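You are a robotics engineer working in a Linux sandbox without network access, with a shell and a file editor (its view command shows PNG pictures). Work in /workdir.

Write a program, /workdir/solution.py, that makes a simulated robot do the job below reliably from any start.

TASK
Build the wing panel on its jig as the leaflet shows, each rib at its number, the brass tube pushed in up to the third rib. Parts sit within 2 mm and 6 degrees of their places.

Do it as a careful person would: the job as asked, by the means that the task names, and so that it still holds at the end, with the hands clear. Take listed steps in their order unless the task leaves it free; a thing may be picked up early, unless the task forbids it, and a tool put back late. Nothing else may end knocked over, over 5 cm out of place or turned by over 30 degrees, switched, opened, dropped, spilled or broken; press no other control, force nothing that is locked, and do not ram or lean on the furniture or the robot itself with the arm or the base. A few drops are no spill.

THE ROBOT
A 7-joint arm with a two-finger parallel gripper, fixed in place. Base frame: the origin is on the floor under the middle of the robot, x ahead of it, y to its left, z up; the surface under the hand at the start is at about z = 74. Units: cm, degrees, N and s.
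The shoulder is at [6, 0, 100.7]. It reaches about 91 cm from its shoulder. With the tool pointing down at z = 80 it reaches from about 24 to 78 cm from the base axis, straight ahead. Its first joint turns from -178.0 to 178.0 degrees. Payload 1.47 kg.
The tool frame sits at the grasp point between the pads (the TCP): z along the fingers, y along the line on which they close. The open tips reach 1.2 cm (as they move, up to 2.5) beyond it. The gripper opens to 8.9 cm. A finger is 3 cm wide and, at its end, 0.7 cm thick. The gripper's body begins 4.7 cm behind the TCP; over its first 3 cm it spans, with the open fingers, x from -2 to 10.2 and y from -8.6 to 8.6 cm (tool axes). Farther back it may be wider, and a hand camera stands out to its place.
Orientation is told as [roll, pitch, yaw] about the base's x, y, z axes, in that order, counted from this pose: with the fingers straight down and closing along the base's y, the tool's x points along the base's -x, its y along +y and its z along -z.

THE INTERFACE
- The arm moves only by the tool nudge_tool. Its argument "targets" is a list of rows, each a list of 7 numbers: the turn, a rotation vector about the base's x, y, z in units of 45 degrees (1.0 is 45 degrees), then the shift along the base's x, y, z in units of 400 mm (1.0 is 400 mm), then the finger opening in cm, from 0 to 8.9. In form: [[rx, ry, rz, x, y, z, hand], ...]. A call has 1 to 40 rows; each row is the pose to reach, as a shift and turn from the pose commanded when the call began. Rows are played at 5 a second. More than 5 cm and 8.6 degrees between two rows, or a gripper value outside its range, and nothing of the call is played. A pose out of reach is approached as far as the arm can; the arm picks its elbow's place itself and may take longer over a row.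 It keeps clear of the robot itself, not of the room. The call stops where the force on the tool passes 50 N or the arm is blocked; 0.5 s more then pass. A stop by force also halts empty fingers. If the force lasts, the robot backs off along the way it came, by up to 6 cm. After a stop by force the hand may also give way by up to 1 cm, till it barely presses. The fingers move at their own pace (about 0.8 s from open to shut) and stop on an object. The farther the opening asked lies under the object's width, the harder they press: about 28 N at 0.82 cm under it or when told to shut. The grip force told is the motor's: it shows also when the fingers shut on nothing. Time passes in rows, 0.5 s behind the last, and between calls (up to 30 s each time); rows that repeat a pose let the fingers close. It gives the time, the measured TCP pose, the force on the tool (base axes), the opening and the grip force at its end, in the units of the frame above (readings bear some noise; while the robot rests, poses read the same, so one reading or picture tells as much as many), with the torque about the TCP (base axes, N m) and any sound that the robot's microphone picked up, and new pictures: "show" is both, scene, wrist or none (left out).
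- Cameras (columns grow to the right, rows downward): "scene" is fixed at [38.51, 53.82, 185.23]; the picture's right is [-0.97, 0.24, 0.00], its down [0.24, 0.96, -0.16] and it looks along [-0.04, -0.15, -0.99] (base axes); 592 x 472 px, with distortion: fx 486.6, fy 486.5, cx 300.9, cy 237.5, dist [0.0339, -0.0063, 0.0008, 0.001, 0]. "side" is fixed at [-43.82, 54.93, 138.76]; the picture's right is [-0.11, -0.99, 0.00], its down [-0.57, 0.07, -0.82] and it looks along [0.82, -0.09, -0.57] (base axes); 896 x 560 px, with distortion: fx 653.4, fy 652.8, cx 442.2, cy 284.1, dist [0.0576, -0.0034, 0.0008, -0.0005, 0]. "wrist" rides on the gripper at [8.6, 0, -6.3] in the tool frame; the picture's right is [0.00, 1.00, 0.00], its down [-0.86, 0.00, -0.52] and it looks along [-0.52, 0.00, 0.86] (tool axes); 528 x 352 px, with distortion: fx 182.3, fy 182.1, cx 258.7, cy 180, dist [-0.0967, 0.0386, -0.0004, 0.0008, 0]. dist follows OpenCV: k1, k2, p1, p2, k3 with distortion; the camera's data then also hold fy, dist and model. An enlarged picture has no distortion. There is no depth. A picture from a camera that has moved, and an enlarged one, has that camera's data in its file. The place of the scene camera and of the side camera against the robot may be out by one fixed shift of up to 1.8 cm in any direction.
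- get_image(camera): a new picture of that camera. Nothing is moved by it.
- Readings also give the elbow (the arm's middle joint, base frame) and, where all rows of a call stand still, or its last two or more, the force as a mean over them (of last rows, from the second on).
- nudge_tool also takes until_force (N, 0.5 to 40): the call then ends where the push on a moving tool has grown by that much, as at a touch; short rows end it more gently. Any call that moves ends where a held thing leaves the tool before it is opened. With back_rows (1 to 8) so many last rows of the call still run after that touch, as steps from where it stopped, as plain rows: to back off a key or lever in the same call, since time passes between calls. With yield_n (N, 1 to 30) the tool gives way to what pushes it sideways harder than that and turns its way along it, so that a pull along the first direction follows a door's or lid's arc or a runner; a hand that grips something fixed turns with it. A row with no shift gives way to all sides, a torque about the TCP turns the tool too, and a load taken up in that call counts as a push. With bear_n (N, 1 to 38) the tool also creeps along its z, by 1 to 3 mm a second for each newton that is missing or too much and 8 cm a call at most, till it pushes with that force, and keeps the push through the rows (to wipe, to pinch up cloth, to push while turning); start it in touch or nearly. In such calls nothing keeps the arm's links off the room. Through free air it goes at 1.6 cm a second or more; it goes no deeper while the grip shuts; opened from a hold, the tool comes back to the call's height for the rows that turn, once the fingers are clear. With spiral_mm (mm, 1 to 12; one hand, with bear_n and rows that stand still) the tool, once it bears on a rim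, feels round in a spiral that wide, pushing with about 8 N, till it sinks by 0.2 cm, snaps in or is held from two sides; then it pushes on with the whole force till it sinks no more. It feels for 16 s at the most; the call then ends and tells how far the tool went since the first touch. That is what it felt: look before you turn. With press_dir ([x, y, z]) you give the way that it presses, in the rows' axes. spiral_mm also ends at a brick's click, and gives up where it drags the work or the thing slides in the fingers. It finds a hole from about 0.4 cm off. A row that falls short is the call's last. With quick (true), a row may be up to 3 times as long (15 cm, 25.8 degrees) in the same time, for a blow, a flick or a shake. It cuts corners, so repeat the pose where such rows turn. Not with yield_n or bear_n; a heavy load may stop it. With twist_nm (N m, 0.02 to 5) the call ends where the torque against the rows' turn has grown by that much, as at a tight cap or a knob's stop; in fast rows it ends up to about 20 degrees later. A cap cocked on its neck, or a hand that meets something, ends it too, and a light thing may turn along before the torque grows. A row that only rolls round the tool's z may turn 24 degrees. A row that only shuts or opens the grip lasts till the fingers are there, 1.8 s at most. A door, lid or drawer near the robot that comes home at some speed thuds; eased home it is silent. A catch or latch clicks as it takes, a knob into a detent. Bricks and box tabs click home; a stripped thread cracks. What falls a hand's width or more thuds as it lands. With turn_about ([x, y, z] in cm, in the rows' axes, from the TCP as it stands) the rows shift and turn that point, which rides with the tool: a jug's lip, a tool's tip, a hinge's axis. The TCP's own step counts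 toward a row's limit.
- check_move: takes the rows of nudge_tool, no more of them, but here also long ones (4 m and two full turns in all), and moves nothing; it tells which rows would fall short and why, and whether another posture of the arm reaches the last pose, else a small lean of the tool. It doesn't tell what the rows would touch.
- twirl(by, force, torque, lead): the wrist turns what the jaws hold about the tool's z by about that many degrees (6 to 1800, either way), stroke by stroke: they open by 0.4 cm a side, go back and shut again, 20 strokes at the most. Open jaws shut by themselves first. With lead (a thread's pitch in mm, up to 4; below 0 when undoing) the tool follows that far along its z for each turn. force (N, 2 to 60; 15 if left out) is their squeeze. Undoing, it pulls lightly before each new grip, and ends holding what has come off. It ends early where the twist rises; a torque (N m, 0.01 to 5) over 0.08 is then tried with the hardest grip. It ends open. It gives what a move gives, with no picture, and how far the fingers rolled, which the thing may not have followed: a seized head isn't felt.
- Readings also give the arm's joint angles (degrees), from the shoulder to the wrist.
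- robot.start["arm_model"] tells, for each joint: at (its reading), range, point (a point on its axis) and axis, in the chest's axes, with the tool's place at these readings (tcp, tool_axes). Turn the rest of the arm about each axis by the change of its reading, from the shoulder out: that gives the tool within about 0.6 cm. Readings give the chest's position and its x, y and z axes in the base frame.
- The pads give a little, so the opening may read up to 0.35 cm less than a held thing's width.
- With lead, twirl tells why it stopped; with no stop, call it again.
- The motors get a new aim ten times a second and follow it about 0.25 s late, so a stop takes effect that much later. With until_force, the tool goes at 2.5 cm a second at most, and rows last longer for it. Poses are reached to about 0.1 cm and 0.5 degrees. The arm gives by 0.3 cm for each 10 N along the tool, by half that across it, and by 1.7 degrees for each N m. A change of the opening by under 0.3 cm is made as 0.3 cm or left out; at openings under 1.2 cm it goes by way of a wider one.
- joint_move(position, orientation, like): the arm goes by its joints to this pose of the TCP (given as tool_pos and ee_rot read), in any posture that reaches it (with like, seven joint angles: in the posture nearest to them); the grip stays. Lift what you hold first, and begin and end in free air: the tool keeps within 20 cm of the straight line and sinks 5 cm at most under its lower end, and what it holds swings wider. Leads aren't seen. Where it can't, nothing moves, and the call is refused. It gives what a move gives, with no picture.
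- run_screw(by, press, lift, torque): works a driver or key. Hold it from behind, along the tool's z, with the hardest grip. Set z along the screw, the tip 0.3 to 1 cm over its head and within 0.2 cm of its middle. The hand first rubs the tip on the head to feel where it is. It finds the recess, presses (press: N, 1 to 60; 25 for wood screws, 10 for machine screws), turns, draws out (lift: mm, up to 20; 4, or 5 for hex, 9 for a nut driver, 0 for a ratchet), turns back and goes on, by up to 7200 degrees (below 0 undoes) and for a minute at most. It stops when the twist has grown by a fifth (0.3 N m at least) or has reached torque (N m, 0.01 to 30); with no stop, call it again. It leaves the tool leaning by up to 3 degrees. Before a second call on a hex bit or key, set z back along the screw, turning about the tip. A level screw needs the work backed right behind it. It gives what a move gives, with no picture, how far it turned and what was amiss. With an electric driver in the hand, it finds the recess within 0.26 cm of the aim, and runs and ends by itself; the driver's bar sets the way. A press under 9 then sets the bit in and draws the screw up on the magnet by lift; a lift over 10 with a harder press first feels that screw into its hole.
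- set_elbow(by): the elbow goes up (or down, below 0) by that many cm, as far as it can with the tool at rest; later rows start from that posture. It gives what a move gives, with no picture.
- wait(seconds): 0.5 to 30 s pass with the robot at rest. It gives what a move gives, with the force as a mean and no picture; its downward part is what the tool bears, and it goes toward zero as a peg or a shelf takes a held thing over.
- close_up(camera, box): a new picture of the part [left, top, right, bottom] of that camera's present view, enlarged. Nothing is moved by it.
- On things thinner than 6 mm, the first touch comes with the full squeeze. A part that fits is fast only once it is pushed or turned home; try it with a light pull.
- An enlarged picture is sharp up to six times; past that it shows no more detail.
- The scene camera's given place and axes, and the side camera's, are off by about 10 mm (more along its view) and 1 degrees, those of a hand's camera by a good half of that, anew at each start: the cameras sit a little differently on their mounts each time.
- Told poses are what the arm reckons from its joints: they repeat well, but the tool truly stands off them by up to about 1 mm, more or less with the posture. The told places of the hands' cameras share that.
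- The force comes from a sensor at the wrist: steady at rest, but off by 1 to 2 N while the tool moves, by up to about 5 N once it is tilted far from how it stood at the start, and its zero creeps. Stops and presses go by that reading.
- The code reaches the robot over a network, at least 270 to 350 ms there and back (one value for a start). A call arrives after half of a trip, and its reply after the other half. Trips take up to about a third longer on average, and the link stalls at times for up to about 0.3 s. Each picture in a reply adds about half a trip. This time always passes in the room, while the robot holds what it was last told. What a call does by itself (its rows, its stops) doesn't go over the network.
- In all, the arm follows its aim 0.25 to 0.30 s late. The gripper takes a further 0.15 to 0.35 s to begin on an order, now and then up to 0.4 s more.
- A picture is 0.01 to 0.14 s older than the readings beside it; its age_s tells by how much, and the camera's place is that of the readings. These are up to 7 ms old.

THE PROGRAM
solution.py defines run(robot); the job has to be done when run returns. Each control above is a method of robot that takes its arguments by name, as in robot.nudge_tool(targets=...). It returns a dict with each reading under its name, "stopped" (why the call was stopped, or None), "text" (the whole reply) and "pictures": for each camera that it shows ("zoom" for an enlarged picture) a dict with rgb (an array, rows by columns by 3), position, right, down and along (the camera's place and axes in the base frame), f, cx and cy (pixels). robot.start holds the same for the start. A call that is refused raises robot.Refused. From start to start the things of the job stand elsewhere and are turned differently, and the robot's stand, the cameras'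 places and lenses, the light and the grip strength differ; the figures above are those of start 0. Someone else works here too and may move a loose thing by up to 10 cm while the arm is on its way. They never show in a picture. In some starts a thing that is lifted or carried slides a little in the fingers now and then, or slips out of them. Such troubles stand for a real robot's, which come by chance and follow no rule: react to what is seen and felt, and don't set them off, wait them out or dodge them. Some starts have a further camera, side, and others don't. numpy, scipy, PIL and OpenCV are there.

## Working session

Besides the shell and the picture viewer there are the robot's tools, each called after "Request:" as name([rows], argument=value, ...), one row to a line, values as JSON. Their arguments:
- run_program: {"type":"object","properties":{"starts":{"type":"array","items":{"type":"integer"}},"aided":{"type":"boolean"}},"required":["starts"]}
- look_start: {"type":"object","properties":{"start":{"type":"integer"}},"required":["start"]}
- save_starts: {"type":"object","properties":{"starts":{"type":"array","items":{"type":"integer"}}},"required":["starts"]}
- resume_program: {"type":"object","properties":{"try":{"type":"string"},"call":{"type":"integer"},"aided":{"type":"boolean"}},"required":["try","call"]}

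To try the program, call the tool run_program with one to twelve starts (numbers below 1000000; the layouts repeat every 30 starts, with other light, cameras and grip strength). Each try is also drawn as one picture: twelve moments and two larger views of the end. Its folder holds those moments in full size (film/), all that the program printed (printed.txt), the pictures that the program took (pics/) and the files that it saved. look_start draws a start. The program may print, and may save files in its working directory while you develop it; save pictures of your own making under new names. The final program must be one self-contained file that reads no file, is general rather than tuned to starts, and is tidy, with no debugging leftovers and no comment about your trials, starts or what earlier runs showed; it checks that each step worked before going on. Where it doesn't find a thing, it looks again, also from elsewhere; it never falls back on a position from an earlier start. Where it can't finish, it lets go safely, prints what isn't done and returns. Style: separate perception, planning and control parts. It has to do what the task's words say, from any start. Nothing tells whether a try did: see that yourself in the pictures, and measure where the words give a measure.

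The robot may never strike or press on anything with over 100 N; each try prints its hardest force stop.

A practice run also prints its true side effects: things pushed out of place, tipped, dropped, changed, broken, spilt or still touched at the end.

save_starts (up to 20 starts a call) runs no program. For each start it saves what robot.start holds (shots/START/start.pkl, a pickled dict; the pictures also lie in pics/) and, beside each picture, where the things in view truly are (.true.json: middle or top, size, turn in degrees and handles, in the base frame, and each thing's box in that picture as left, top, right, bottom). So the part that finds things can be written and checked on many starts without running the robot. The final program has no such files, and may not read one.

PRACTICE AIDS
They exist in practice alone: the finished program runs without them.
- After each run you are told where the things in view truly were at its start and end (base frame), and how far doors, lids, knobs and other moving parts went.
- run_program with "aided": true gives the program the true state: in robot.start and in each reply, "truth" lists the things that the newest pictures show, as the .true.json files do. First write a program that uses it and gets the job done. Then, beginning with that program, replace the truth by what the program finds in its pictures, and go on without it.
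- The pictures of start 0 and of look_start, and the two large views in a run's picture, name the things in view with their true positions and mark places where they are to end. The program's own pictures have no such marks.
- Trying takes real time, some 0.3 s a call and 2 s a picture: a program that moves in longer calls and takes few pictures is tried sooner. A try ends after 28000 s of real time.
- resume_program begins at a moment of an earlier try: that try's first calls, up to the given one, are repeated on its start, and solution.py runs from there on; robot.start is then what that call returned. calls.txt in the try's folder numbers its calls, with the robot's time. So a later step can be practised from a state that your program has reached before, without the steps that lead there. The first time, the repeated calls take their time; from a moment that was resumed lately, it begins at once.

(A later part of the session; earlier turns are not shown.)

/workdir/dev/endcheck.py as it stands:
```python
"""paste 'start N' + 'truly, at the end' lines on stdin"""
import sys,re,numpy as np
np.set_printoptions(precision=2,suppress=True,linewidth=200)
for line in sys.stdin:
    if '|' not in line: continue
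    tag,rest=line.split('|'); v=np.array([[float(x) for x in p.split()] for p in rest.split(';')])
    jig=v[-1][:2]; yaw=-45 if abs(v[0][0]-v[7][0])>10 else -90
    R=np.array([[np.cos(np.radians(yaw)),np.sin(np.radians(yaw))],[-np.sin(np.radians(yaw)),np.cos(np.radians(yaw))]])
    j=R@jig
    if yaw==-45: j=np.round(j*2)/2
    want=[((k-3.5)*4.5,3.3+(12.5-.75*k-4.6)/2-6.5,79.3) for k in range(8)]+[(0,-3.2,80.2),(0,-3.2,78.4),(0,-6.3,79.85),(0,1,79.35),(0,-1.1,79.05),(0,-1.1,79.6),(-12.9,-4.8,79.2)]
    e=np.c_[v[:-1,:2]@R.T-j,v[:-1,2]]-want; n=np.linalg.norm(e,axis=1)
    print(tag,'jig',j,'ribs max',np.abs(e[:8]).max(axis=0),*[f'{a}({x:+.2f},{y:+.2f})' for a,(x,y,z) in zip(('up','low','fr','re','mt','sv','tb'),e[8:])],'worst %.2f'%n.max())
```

```bash
cd /workdir; cp -r src dev/src_030; python3 dev/endcheck.py <<'E'
53|50.2 21.7 79.3;49.8 17.2 79.3;49.5 12.7 79.3;49.2 8.2 79.3;48.8 3.7 79.3;48.4 -0.8 79.3;48.0 -5.3 79.3;47.7 -9.8 79.3;46.3 5.9 80.2;46.3 6.1 78.4;43.2 6.0 79.9;50.5 6.0 79.4;48.4 6.0 79.0;48.4 6.0 79.6;44.7 18.9 79.1;49.5 6.0 77.1
83|50.3 21.7 79.3;49.9 17.2 79.3;49.6 12.7 79.3;49.2 8.3 79.3;48.8 3.7 79.3;48.4 -0.8 79.3;48.1 -5.3 79.3;47.7 -9.8 79.3;46.4 5.9 80.2;46.3 6.0 78.4;43.3 6.0 79.8;50.6 6.0 79.3;48.4 6.0 79.0;48.5 6.0 79.6;44.8 18.9 79.1;49.5 6.0 77.1
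120|30.7 61.5 79.3;33.6 58.0 79.3;36.5 54.6 79.3;39.5 51.2 79.3;42.4 47.7 79.3;45.3 44.3 79.3;48.2 40.9 79.3;51.1 37.4 79.3;39.1 47.5 80.2;39.0 47.6 78.4;36.9 45.4 79.9;42.0 50.6 79.4;40.5 49.1 79.0;40.5 49.1 79.6;28.8 55.6 79.1;41.4 49.9 77.1
121|34.4 58.0 79.3;37.2 54.6 79.3;40.2 51.2 79.3;43.1 47.7 79.3;46.0 44.3 79.3;48.9 40.8 79.3;51.8 37.4 79.3;54.8 33.9 79.3;42.7 44.1 80.2;42.6 44.1 78.4;40.5 42.0 79.8;45.6 47.1 79.3;44.2 45.6 79.0;44.2 45.6 79.6;32.3 52.1 79.1;44.9 46.3 77.1
122|34.3 58.0 79.3;37.2 54.6 79.3;40.1 51.2 79.3;43.1 47.7 79.3;46.0 44.3 79.3;48.9 40.8 79.3;51.8 37.4 79.3;54.8 33.9 79.3;42.7 44.1 80.2;42.6 44.1 78.4;40.4 42.0 79.8;45.6 47.1 79.3;44.1 45.6 79.0;44.1 45.7 79.6;32.4 52.1 79.1;44.9 46.3 77.1
123|27.2 58.0 79.3;30.1 54.5 79.3;33.1 51.1 79.3;36.0 47.7 79.3;38.9 44.2 79.3;41.9 40.8 79.3;44.8 37.4 79.3;47.7 33.9 79.3;35.6 44.1 80.2;35.6 44.1 78.4;33.4 41.9 79.9;38.5 47.1 79.4;37.1 45.6 79.0;37.2 45.6 79.6;25.3 52.0 79.1;37.8 46.3 77.1
124|16.6 61.5 79.3;19.5 58.1 79.3;22.5 54.7 79.3;25.4 51.2 79.3;28.3 47.7 79.3;31.2 44.3 79.3;34.1 40.8 79.3;37.1 37.4 79.3;25.0 47.6 80.2;24.9 47.6 78.4;22.8 45.4 79.8;27.9 50.6 79.3;26.5 49.1 79.0;26.6 49.1 79.6;14.7 55.6 79.1;27.2 49.9 77.1
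126|27.3 58.0 79.3;30.2 54.6 79.3;33.1 51.1 79.3;36.0 47.7 79.3;38.9 44.3 79.3;41.9 40.8 79.3;44.7 37.3 79.3;47.7 33.9 79.3;35.6 44.1 80.2;35.6 44.1 78.4;33.4 41.9 79.8;38.6 47.1 79.3;37.1 45.6 79.0;37.2 45.6 79.6;25.4 52.1 79.1;37.8 46.3 77.1
128|23.7 54.4 79.3;26.6 51.0 79.3;29.5 47.6 79.3;32.4 44.1 79.3;35.3 40.6 79.3;38.3 37.2 79.3;41.2 33.7 79.3;44.1 30.3 79.3;32.0 40.5 80.2;32.0 40.5 78.4;29.9 38.3 79.8;35.0 43.4 79.3;33.5 42.1 79.0;33.5 42.1 79.6;21.7 48.6 79.1;34.3 42.8 77.1
129|55.3 36.7 79.3;55.0 32.2 79.3;54.6 27.8 79.3;54.2 23.3 79.3;53.8 18.7 79.3;53.4 14.3 79.3;53.0 9.7 79.3;52.6 5.2 79.3;51.4 21.1 80.2;51.3 21.0 78.4;48.3 21.0 79.8;55.6 21.0 79.3;53.4 21.0 79.0;53.4 21.1 79.6;49.8 34.0 79.1;54.5 21.0 77.1
E
for s in 53 83 120 121 122 123 124 126 128 129; do echo "== $s: $(grep -c MOVE runs/030_start$s/debug.txt) moves; $(grep MOVE runs/030_start$s/debug.txt | grep -v ' seat ' | sed -E 's/^\[[0-9]+\] MOVE //; s/ to .*//' | tr '\n' ',')"; grep "PRINT\|!!" runs/030_start$s/debug.txt | grep -v "would fall short" | cut -c1-150; done
```

```text
53 jig [-6.  49.5] ribs max [0.05 0.08 0.  ] up(+0.10,-0.00) low(-0.10,-0.00) fr(+0.00,+0.00) re(+0.00,+0.00) mt(+0.00,-0.00) sv(+0.00,-0.00) tb(+0.00,+0.00) worst 0.10
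83 jig [-6.  49.5] ribs max [0.05 0.1  0.  ] up(+0.10,+0.10) low(+0.00,-0.00) fr(+0.00,+0.10) re(+0.00,+0.10) mt(+0.00,-0.00) sv(+0.00,+0.10) tb(+0.00,+0.10) worst 0.14
120 jig [-6.  64.5] ribs max [0.09 0.1  0.  ] up(+0.06,-0.06) low(-0.08,-0.06) fr(-0.01,-0.01) re(-0.08,-0.02) mt(-0.08,-0.04) sv(-0.08,-0.04) tb(-0.05,-0.02) worst 0.11
121 jig [-1.  64.5] ribs max [0.07 0.13 0.  ] up(+0.01,+0.08) low(-0.06,+0.01) fr(-0.06,+0.14) re(-0.06,+0.05) mt(+0.01,+0.10) sv(+0.01,+0.10) tb(-0.10,-0.02) worst 0.16
122 jig [-1.  64.5] ribs max [0.1 0.1 0. ] up(+0.01,+0.08) low(-0.06,+0.01) fr(-0.13,+0.07) re(-0.06,+0.05) mt(-0.06,+0.03) sv(-0.13,+0.10) tb(-0.03,+0.05) worst 0.16
123 jig [-6.  59.5] ribs max [0.03 0.12 0.  ] up(-0.01,+0.06) low(-0.01,+0.06) fr(-0.01,+0.05) re(-0.08,+0.03) mt(-0.01,+0.08) sv(+0.06,+0.15) tb(+0.02,-0.04) worst 0.16
124 jig [-16.   54.5] ribs max [0.04 0.09 0.  ] up(+0.02,+0.04) low(-0.05,-0.03) fr(+0.02,+0.02) re(-0.05,+0.01) mt(+0.02,+0.06) sv(+0.09,+0.13) tb(-0.02,+0.01) worst 0.16
126 jig [-6.  59.5] ribs max [0.07 0.1  0.  ] up(-0.01,+0.06) low(-0.01,+0.06) fr(-0.01,+0.05) re(-0.01,+0.10) mt(-0.01,+0.08) sv(+0.06,+0.15) tb(+0.02,+0.10) worst 0.16
128 jig [-6.  54.5] ribs max [0.05 0.08 0.  ] up(-0.01,-0.03) low(-0.01,-0.03) fr(+0.06,+0.02) re(+0.06,-0.06) mt(-0.08,+0.06) sv(-0.08,+0.06) tb(-0.12,+0.01) worst 0.16
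129 jig [-21.   54.5] ribs max [0.05 0.12 0.  ] up(-0.10,+0.10) low(+0.00,-0.00) fr(+0.00,+0.10) re(+0.00,+0.10) mt(+0.00,-0.00) sv(-0.10,-0.00) tb(-0.10,+0.10) worst 0.17
== 53: 19 moves; servo mount lay,servo lay,servo lay,joiner tube lay,joiner tube thread,
[394] PRINT servo mount: no way was found to take hold of it
[638] PRINT joiner tube: it is no longer where it was
[765] PRINT undone: []
== 83: 20 moves; servo mount lay,servo lay,servo lay,front stringer trim,joiner tube thread,rib W1 straighten,
[406] PRINT servo mount: no way was found to take hold of it
[940] PRINT undone: []
== 120: 22 moves; rib W4 lay,servo mount lay,servo lay,servo lay,front stringer trim,joiner tube thread,joiner tube thread,
[192]   !! stopped in row 12: the held thing left the tool; the commanded pose is now the measured one
[192] PRINT rib W4: it slipped out of the fingers
[728]   !! stopped in row 1: the held thing left the tool; the commanded pose is now the measured one
[728] PRINT joiner tube: it slipped out of the fingers
[894] PRINT undone: []
== 121: 19 moves; rear stringer lay,front stringer lay,rear stringer trim,rear stringer trim,joiner tube thread,
[818] PRINT undone: []
== 122: 20 moves; servo mount lay,servo lay,servo lay,joiner tube thread,rib W2 straighten,
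[167]   !! stopped in row 4: the held thing left the tool; the commanded pose is now the measured one
[167] PRINT rib W3: it slipped out of the fingers
[435] PRINT servo mount: no way was found to take hold of it
[872] PRINT undone: []
== 123: 15 moves; joiner tube thread,
[675] PRINT undone: []
== 124: 18 moves; servo mount lay,rear stringer trim,joiner tube thread,rib W1 straighten,
[420] PRINT servo mount: it is no longer where it was
[833] PRINT undone: []
== 126: 17 moves; upper spar trim,joiner tube thread,
[102]   !! stopped in row 4: the held thing left the tool; the commanded pose is now the measured one
[102] PRINT rib W1: it slipped out of the fingers
[713] PRINT undone: []
== 128: 18 moves; servo lay,rear stringer trim,joiner tube thread,
[357] PRINT servo mount: the fingers missed it
[757] PRINT undone: []
== 129: 17 moves; front stringer trim,joiner tube thread,joiner tube thread,
[655] PRINT joiner tube: it did not go through the holes
[815] PRINT undone: []
```

```bash
cd /workdir; ls; wc -l src/*.py; ls dev | head -80
```

```text
__pycache__
build.sh
dev
pics
runs
shots
solution.py
src
start0
tr.py
v
    32 src/00_head.py
   215 src/10_geometry.py
   195 src/20_kit.py
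   240 src/30_track.py
   335 src/35_find.py
   550 src/50_plan.py
   213 src/60_control.py
   183 src/70_scout.py
   348 src/80_job.py
  2311 total
aid.py
an.py
ba0.py
base.py
bench.py
drop.py
drops.txt
e1.py
e2.py
e3.py
ed.py
endcheck.py
full.py
fv.py
he0.npy
hook.py
lib.py
lib_old.py
mont.py
plan_test.py
seg.sh
sh.sh
slide.py
solution_028.py
src_014
src_020
src_027
src_028
src_030
stat.py
t1.py
t2.py
t3.py
t4.py
t5.py
t6.py
t7.py
t8.py
t9.py
u1.py
u10.py
u11.py
u2.py
u3.py
u4.py
u5.py
u6.py
u7.py
u8.py
u9.py
viz.py
w1.py
w2.py
w3.py
w4.py
w5.py
w6.py
w7.py
x1.py
x2.py
x3.py
x4.py
```

```bash
cd /workdir; cat dev/seg.sh; grep -n "no way" src/*.py; ls tries 2>/dev/null | tail -15; ls -d */ 
```

```text
#!/bin/bash
# seg.sh RUN "from-regex" "to-regex"
grep -v WATCH /workdir/runs/$1/debug.txt | awk -v a="$2" -v b="$3" '$0~a{p=1} p&&$0~b{exit} p' | grep -v jig_offset | grep -v "inspected OK" | grep -v "would fall short" | awk '/==|TRUTH|PRINT|!!|MOVE|locate|search|TOUCH|FORCED|HOLE|SLOTTED|BUTT|Error|File/' | sed -E 's/ +/ /g; s/\[ /[/g; s/ \]/]/g; s/\. /. /g; s/ cpu [0-9]+//; s/\(1 is at the shoulder\)//; s/; another posture.*//; s/row ([0-9]+, )+/row /' | cut -c1-${W:-170}
src/80_job.py:269:        raise Trouble("no way was found to take hold of it")
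__pycache__/
dev/
pics/
runs/
shots/
src/
start0/
v/
```

```bash
cd /workdir; grep -n "no way" runs/030_start*/debug.txt | head; cat src/80_job.py
```

```text
runs/030_start122/debug.txt:183:[435] PRINT servo mount: no way was found to take hold of it
runs/030_start53/debug.txt:163:[394] PRINT servo mount: no way was found to take hold of it
runs/030_start83/debug.txt:167:[406] PRINT servo mount: no way was found to take hold of it
# ======================================================================================
# Handling
# ======================================================================================

# From how far a part is brought slowly to its seat.
RUN_UP = {"rib": 1.2, "mount": 2.2, "servo": 1.9, "spar": 1.3, "stringer": 1.3}
# A part that is stopped less far over its seat than this can't be resting on a rim.
UNDER_RIM = {"rib": 0.33, "mount": 0.55, "servo": 1.1, "spar": 0.33, "stringer": 0.33, "tube": 0.33}
MOST_SLIDE = 1.1        # a part may have slid down this far in the fingers
MOST_PROBES = 18
MOST_REGRIPS = 3
DRIFT_NOISE = 0.05      # so much of a rod's drift along its notches is put down to the measuring
BUTT = np.array([JIG.least[0], SPAR_LINE + TUBE_HOLE[0], 1.2])      # the spot that is touched to gauge x


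class Fitter:
    """Picks parts up and sets them down."""

    def __init__(self, pilot, parts):
        self.pilot, self.parts = pilot, parts
        self.arm, self.planner = pilot.arm, pilot.planner
        self.biases = {}            # for each kind of part, where its seat was felt, against where it was seen
        self.regrips = 0            # how often the tube was put back for not being in line

    # ---------------------------------------------------------------- taking hold

    def sight_closely(self, part):
        """Measures a part from right over it."""
        level = np.abs(part.pose[2, :3]) < 0.7
        spread = np.r_[np.where(level, 0.15, 0.04), (2, 2, 2) if part.kind in SMALL else (0.2, 0.2, 0.3)]
        if part.kind == "rib":
            spread[1] = 0.05
        fit = fit_part(self.pilot.near_views(part, part.pose), part, part.pose, spread, surroundings(self.parts, part))
        if fit.match < 0.35 or displacement(part, fit.pose, part.pose) > 0.7:
            part.trace, part.pose = part.pose, None
            raise Trouble("it is no longer where it was")
        part.trace = part.pose = fit.pose

    def reach_for(self, move):
        """Brings the fingers down to the part."""
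        arm, part = self.arm, move.part
        self.pilot.travel(move.grasp.tool(part.pose))
        if move.action != "straighten":
            self.sight_closely(part)
        tool = move.grasp.tool(part.pose)
        arm.set_fingers(move.opening)
        arm.follow([raised(drawn_back(tool, 3.2), max(0.0, arm.aim[2, 3] - tool[2, 3] - 3.2))], 2.0, rest=0)
        arm.settle(drawn_back(tool, 3.2))
        if arm.follow([drawn_back(tool, 0.5 * move.grasp.shallow)], 0.35, guard=4) and move.grasp.shallow:
            met = not arm.follow([drawn_back(tool, -0.6)], 0.1, guard=3)
            arm.follow([drawn_back(arm.aim, 0.06 if met else 0.5)], 0.1)
        if arm.tool[2, 3] > tool[2, 3] + 0.3:
            arm.follow([drawn_back(arm.aim, 3.2)], 1.0)
            part.pose = None
            raise Trouble("the fingers met something")

    def grip(self, move):
        """Shuts the fingers, and checks by their opening that they have the part."""
        arm, pilot, part, grasp = self.arm, self.pilot, move.part, move.grasp
        arm.set_fingers(max(0.0, grasp.width - 1.5))
        if abs(arm.width - grasp.width) > 0.15 + 0.2 * grasp.width:
            arm.set_fingers(move.opening)
            arm.follow([drawn_back(arm.aim, 3.2)], 1.0)
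            part.pose = None
            raise Trouble("the fingers missed it")
        pilot.held, pilot.hold = part, squared(inverse(arm.tool) @ grasp.gripped(part.pose), inverse(grasp.grip))
        part.pose, part.visited, part.done = None, (*part.visited, part.pose), False

    def let_go(self):
        """Opens the fingers as far as there is room."""
        pilot, part = self.pilot, self.pilot.held
        opening, _ = self.planner.widest_opening(part, raised(self.arm.tool, 0.3), self.arm.width, (1.0, 0.7, 0.45))
        part.trace = part.pose = nearest_twin(part, self.arm.tool @ pilot.hold)
        pilot.held = None
        self.arm.set_fingers(opening)

    # ---------------------------------------------------------------- setting down

    def feel(self, goal, run_up, guard):
        """Goes down to the goal and on, till it touches. Returns how far the tool fell short of the goal,
        and the sideways push on it."""
        arm = self.arm
        if not arm.is_holding:
            raise Slip("the fingers are empty")
        arm.settle(raised(goal, run_up))
        before = arm.force
        arm.follow([raised(goal, -1)], 0.15, guard=guard)
        return arm.tool[2, 3] - goal[2, 3], (arm.force - before)[:2]

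    def is_slotted(self, guard):
        """Whether the held part, lifted a little, meets a wall on both sides. If so it is in its slot,
        though higher than reckoned since it has slid in the fingers, and it is set down again."""
        arm, lifted = self.arm, raised(self.arm.aim, 0.25)
        arm.follow([lifted], rest=0)
        if any(arm.follow([lifted @ shift(y=side)], 0.07, guard=3) for side in (0.35, -0.35)):
            return False
        arm.follow([lifted], 0.1, rest=0)
        arm.follow([raised(lifted, -1)], 0.15, guard=guard)
        return True

    def feel_into(self, place, run_up, guard, first, span):
        """Lowers the held part to the place, trying beside it where it doesn't go in. Returns
        how far beside it the place was found, or None."""
        felt, height = [], run_up + MOST_SLIDE
        has_firm_walls = place[2, 3] < SLOT_FLOOR + 0.5
        while len(felt) < MOST_PROBES and (probe := next_probe(felt, first, span)) is not None:
            goal = shift(*probe) @ place @ inverse(self.pilot.hold)
            short, push = self.feel(goal, height, guard)
            is_deepest = all(short < other - 0.15 for _, other, _ in felt)
            if short < UNDER_RIM[self.pilot.held.kind] or (has_firm_walls and is_deepest and self.is_slotted(guard)):
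                return probe + 0.03 * np.clip(push, -2, 2)
            felt.append((probe, short, push))
            height = max(run_up, 0.6 + max(other for _, other, _ in felt))
            self.arm.follow([raised(goal, height)], 0.6, rest=0)
        return None

    def seat(self, target):
        """Sets the held part in its place on the jig."""
        pilot, part = self.pilot, self.pilot.held
        pilot.travel(raised(target, RUN_UP[part.kind] + MOST_SLIDE) @ inverse(pilot.hold))
        span = (0 if is_free_to_slide(part) else 4, 4)
        bias = self.biases.get(part.kind, np.zeros(2)) * np.sign(span)
        found = self.feel_into(pilot.jig_offset() @ target, RUN_UP[part.kind], 6, bias, span)
        if found is None:
            raise Trouble("it did not go in")
        self.biases[part.kind] = np.clip((bias + found) / 2, -0.1, 0.1)
        self.let_go()

    def trim(self, place):
        """Sets a rod, just lifted from its notches, back into them."""
        if self.feel_into(place, RUN_UP[self.pilot.held.kind], 6, np.zeros(2), (0, 4)) is None:
            raise Trouble("it did not go back in")
        self.let_go()

    def lay(self, target):
        """Lays the held part down, to be gripped anew or to be out of the way."""
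        goal = target @ inverse(self.pilot.hold)
        self.pilot.travel(raised(goal, 1.5 + MOST_SLIDE))
        if self.feel_into(target, 1.5, 4, np.zeros(2), (2, 0)) is None:
            self.feel(goal, self.arm.aim[2, 3] - goal[2, 3], 4)
        self.let_go()

    def unload(self):
        """Lays down what is in the fingers: on a proper rest if it can, else on the open mat, else right below."""
        pilot, part, arm = self.pilot, self.pilot.held, self.arm
        frame = arm.tool @ pilot.hold
        with contextlib.suppress(Trouble):
            if part.kind == "tube" and displacement(part, frame, part.seat) < 10:
                arm.follow([shift(x=min(0.0, station(0) - 1 - carry(frame, part.shape.most)[0])) @ arm.aim], 0.5)
            self.lay(self.planner.way_out(part, frame, pilot.hold, arm.width))
        if pilot.held and arm.is_holding:
            with contextlib.suppress(Trouble):
                arm.follow([raised(arm.aim, TABLE_Z - arm.aim[2, 3])], 0.3, guard=4)
            self.let_go()

    # ---------------------------------------------------------------- the tube

    def butt(self, tool):
        """Touches the jig's side with the tube's tip, or with the shut fingers. Returns how much sooner
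        than at that pose of the tool it is met."""
        arm, before = self.arm, shift(x=-0.7) @ tool
        self.pilot.travel(before)
        if not self.pilot.held:
            arm.set_fingers(0)
        if not arm.follow([before], 0.4, guard=4):
            raise Trouble("the fingers met something")
        arm.follow([shift(x=0.5) @ tool], 0.06, guard=3)
        short = tool[0, 3] - arm.tool[0, 3]
        arm.follow([shift(x=-0.7) @ arm.aim], 0.3, rest=0)
        if abs(short) > 0.42:
            raise Trouble("the jig's side was not where it should be")
        return short

    def thread(self, target):
        """Feeds the tube through W1 and W2 by sight. If it rubs, the ribs tilt and drag the rods along."""
        pilot, arm, tube, rib = self.pilot, self.arm, self.pilot.held, self.parts[1]
        half = tube.shape.most[0]
        pilot.hold = self.planner.rolled(pilot.hold, shift(BUTT[0] - 0.7 - half, BUTT[1], SAFE_HEIGHT))
        pilot.hold = pilot.hold @ shift(x=self.butt(shift(*BUTT) @ shift(x=-half) @ inverse(pilot.hold)))
        tip, hole = carry(pilot.hold, (half, 0, 0)), carry(rib.seat, (0, *TUBE_HOLE))
        for x in (BUTT[0] - 0.7, hole[0] - 2.5):
            arm.follow([shift(x - half, *hole[1:]) @ inverse(pilot.hold)], 0.6)
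        for distance in (1.1, 0.8, 0.5):
            arm.steer(tip, hole - (distance, 0, 0), 3)
            view = pilot.eye.close(hole, 0.5)
            offset = hole_offset(view, rib, tube, view.tool @ pilot.hold)
            if (offset is None or np.abs(offset[1:]).max() > 0.3) and self.regrips < MOST_REGRIPS:
                self.regrips += 1
                raise Trouble("it is not in line with the hole")
            if offset is not None:
                change = (carry(arm.tool, tip) + offset - hole) * (0, 1, 1)
                hole += change
                arm.follow([shift(*change) @ arm.aim], rest=0)
        if not arm.steer(tip, (target[0, 3] + half, *hole[1:]), 3):
            raise Trouble("it did not go through the holes")
        self.let_go()

    def push_home(self, tube):
        """Pushes the tube's end with the shut fingers, by measure: a push up to a stop would tilt W3."""
        def pushing(spot):
            return pinch(spot - np.array([FINGER_WIDTH / 2, 0, 0.5]), hand(180), 0).grip

        arm = self.arm
        short = self.butt(pushing(BUTT + (0, 2.9, 0)))
        goal = shift(x=-short - 0.04) @ pushing(landmarks(tube, tube.seat)[0])
        behind = shift(x=tube.pose[0, 3] - tube.seat[0, 3] - 0.7) @ goal
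        arm.follow([shift(x=min(0.0, behind[0, 3] - arm.aim[0, 3])) @ arm.aim, behind], 0.5)
        arm.steer((0, 0, 0), goal[:3, 3], 3)
        arm.follow([shift(x=-1) @ arm.aim], 0.5)

    # ---------------------------------------------------------------- whole moves

    def shove(self, move):
        """Slides a part along before the shut fingers."""
        arm, part = self.arm, move.part
        way = (landmarks(part, move.target) - landmarks(part, part.pose))[1] * (1, 1, 0)
        arm.follow([shift(*way) @ arm.aim], 0.4, guard=6)
        arm.follow([shift(*-0.3 * unit(way)) @ arm.aim], 0.3, rest=0)
        part.trace = move.target

    def carry_out(self, move):
        arm, drift = self.arm, move.part.pose[0, 3] - move.target[0, 3]
        drift -= np.clip(drift, -DRIFT_NOISE, DRIFT_NOISE)
        self.reach_for(move)
        if move.action == "shove":
            return self.shove(move)
        self.grip(move)
        if move.action == "straighten":
            arm.follow([raised(arm.aim, -0.5)], 0.1, guard=4)
            return self.let_go()
        target = shift(x=-drift) @ arm.tool @ self.pilot.hold if move.action == "trim" else move.target
        arm.follow([raised(arm.aim, 1.2)], 0.4, rest=0)
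        return {"seat": self.seat, "thread": self.thread, "trim": self.trim, "lay": self.lay}[move.action](target)


# ======================================================================================
# The job
# ======================================================================================

STEPS_PER_PART = 30


class Job:
    """Works through the leaflet, and puts right what goes wrong on the way."""

    def __init__(self, robot):
        self.parts = make_parts()
        self.pilot = Pilot(robot, self.parts)
        self.scout = Scout(robot, self.pilot, self.parts)
        self.fitter = Fitter(self.pilot, self.parts)
        self.steps, self.failures = Counter(), Counter()
        self.tries = []             # the latest moves, each with the pose that its part had
        self.shaken = False         # whether something may have upset what is already seated

    def next_part(self):
        """The first part that isn't in place; but what lies astray on the jig is taken off before it."""
        undone = [part for part in self.parts if not part.done]
        return next(itertools.chain(filter(is_astray, reversed(undone)), undone), None)

    def next_move(self, part):
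        """The best move that the arm can make, but none like those that have left their part where it was."""
        self.tries = [(move, before) for move, before in self.tries if is_within(move.part, before, 0.8, 15)]
        moves = self.pilot.planner.moves(part)
        fresh = (move for move in moves if not any(is_alike(move, old) for old, _ in self.tries))
        for move in filter(self.pilot.can_do, itertools.islice(fresh, 40)):
            self.tries.append((move, move.part.pose))
            return move
        self.tries, part.trace, part.pose = [], part.pose, None
        raise Trouble("no way was found to take hold of it")

    def advance(self, part):
        """Takes one step toward seating the part, and looks at what came of it."""
        self.pilot.unwind()
        for lost in self.parts:
            if lost.pose is None and (lost is part or lost.trace is not None):
                self.scout.find(lost)
        if self.shaken:
            self.scout.review()
            self.shaken = False
        elif is_threaded(part):
            self.fitter.push_home(part)
            self.scout.inspect([part])
        else:
            self.make(self.next_move(part))

    def make(self, move):
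        """Carries out a move, and measures where it has left the part."""
        part = move.part
        self.shaken = move.action in ("straighten", "trim", "thread") or part.done or is_astray(part)
        self.fitter.carry_out(move)
        if move.action in ("lay", "shove"):
            self.scout.find(part)
        elif move.action != "thread":
            self.scout.inspect([part])
            self.shaken |= part is self.scout.of_kind("rib")[-1]
            if part.done:
                self.tries = []

    def recover(self, part, trouble):
        """Empties the hand after a trouble, and forgets the poses that are now in doubt."""
        pilot, held = self.pilot, self.pilot.held
        print(f"{part.name}: {trouble}")
        self.failures[part] += not isinstance(trouble, Slip)
        if held:
            if not isinstance(trouble, Slip):
                self.tries = self.tries[:-1]
                self.fitter.unload()
            frame = pilot.arm.tool @ pilot.hold
            if pilot.held:
                held.trace = laid(held, pose(axes=frame[:3, :3]), *landmarks(held, frame)[1, :2])
            pilot.held, held.pose, self.shaken = None, None, True
        elif self.failures[part] % 3 == 0:
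            for other in pilot.planner.unplaced(part):
                if other.kind in SMALL:
                    other.trace, other.pose = other.pose, None

    def build(self):
        self.scout.sight_jig()
        self.scout.calibrate()
        self.scout.survey()
        while part := self.next_part():
            self.steps[part] += 1
            if self.steps[part] > STEPS_PER_PART:
                raise Trouble(f"the {part.name} could not be fitted")
            try:
                self.advance(part)
            except Trouble as trouble:
                self.recover(part, trouble)
            if all(part.done for part in self.parts):
                self.scout.review()

    def withdraw(self):
        """Leaves the hand empty and clear of the work."""
        if self.pilot.held:
            self.fitter.unload()
        if self.pilot.planner.shoulder is not None:
            self.pilot.travel(self.pilot.planner.clear_pose())


def run(robot):
    job = Job(robot)
    for step in (job.build, job.withdraw):
        try:
            step()
        except (Trouble, robot.Refused) as trouble:
            print(f"Stopped: {trouble}.")
    undone = [part.name for part in job.parts if not part.done]
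    print("Not in place: " + ", ".join(undone) if undone else "The wing panel is built.")
```

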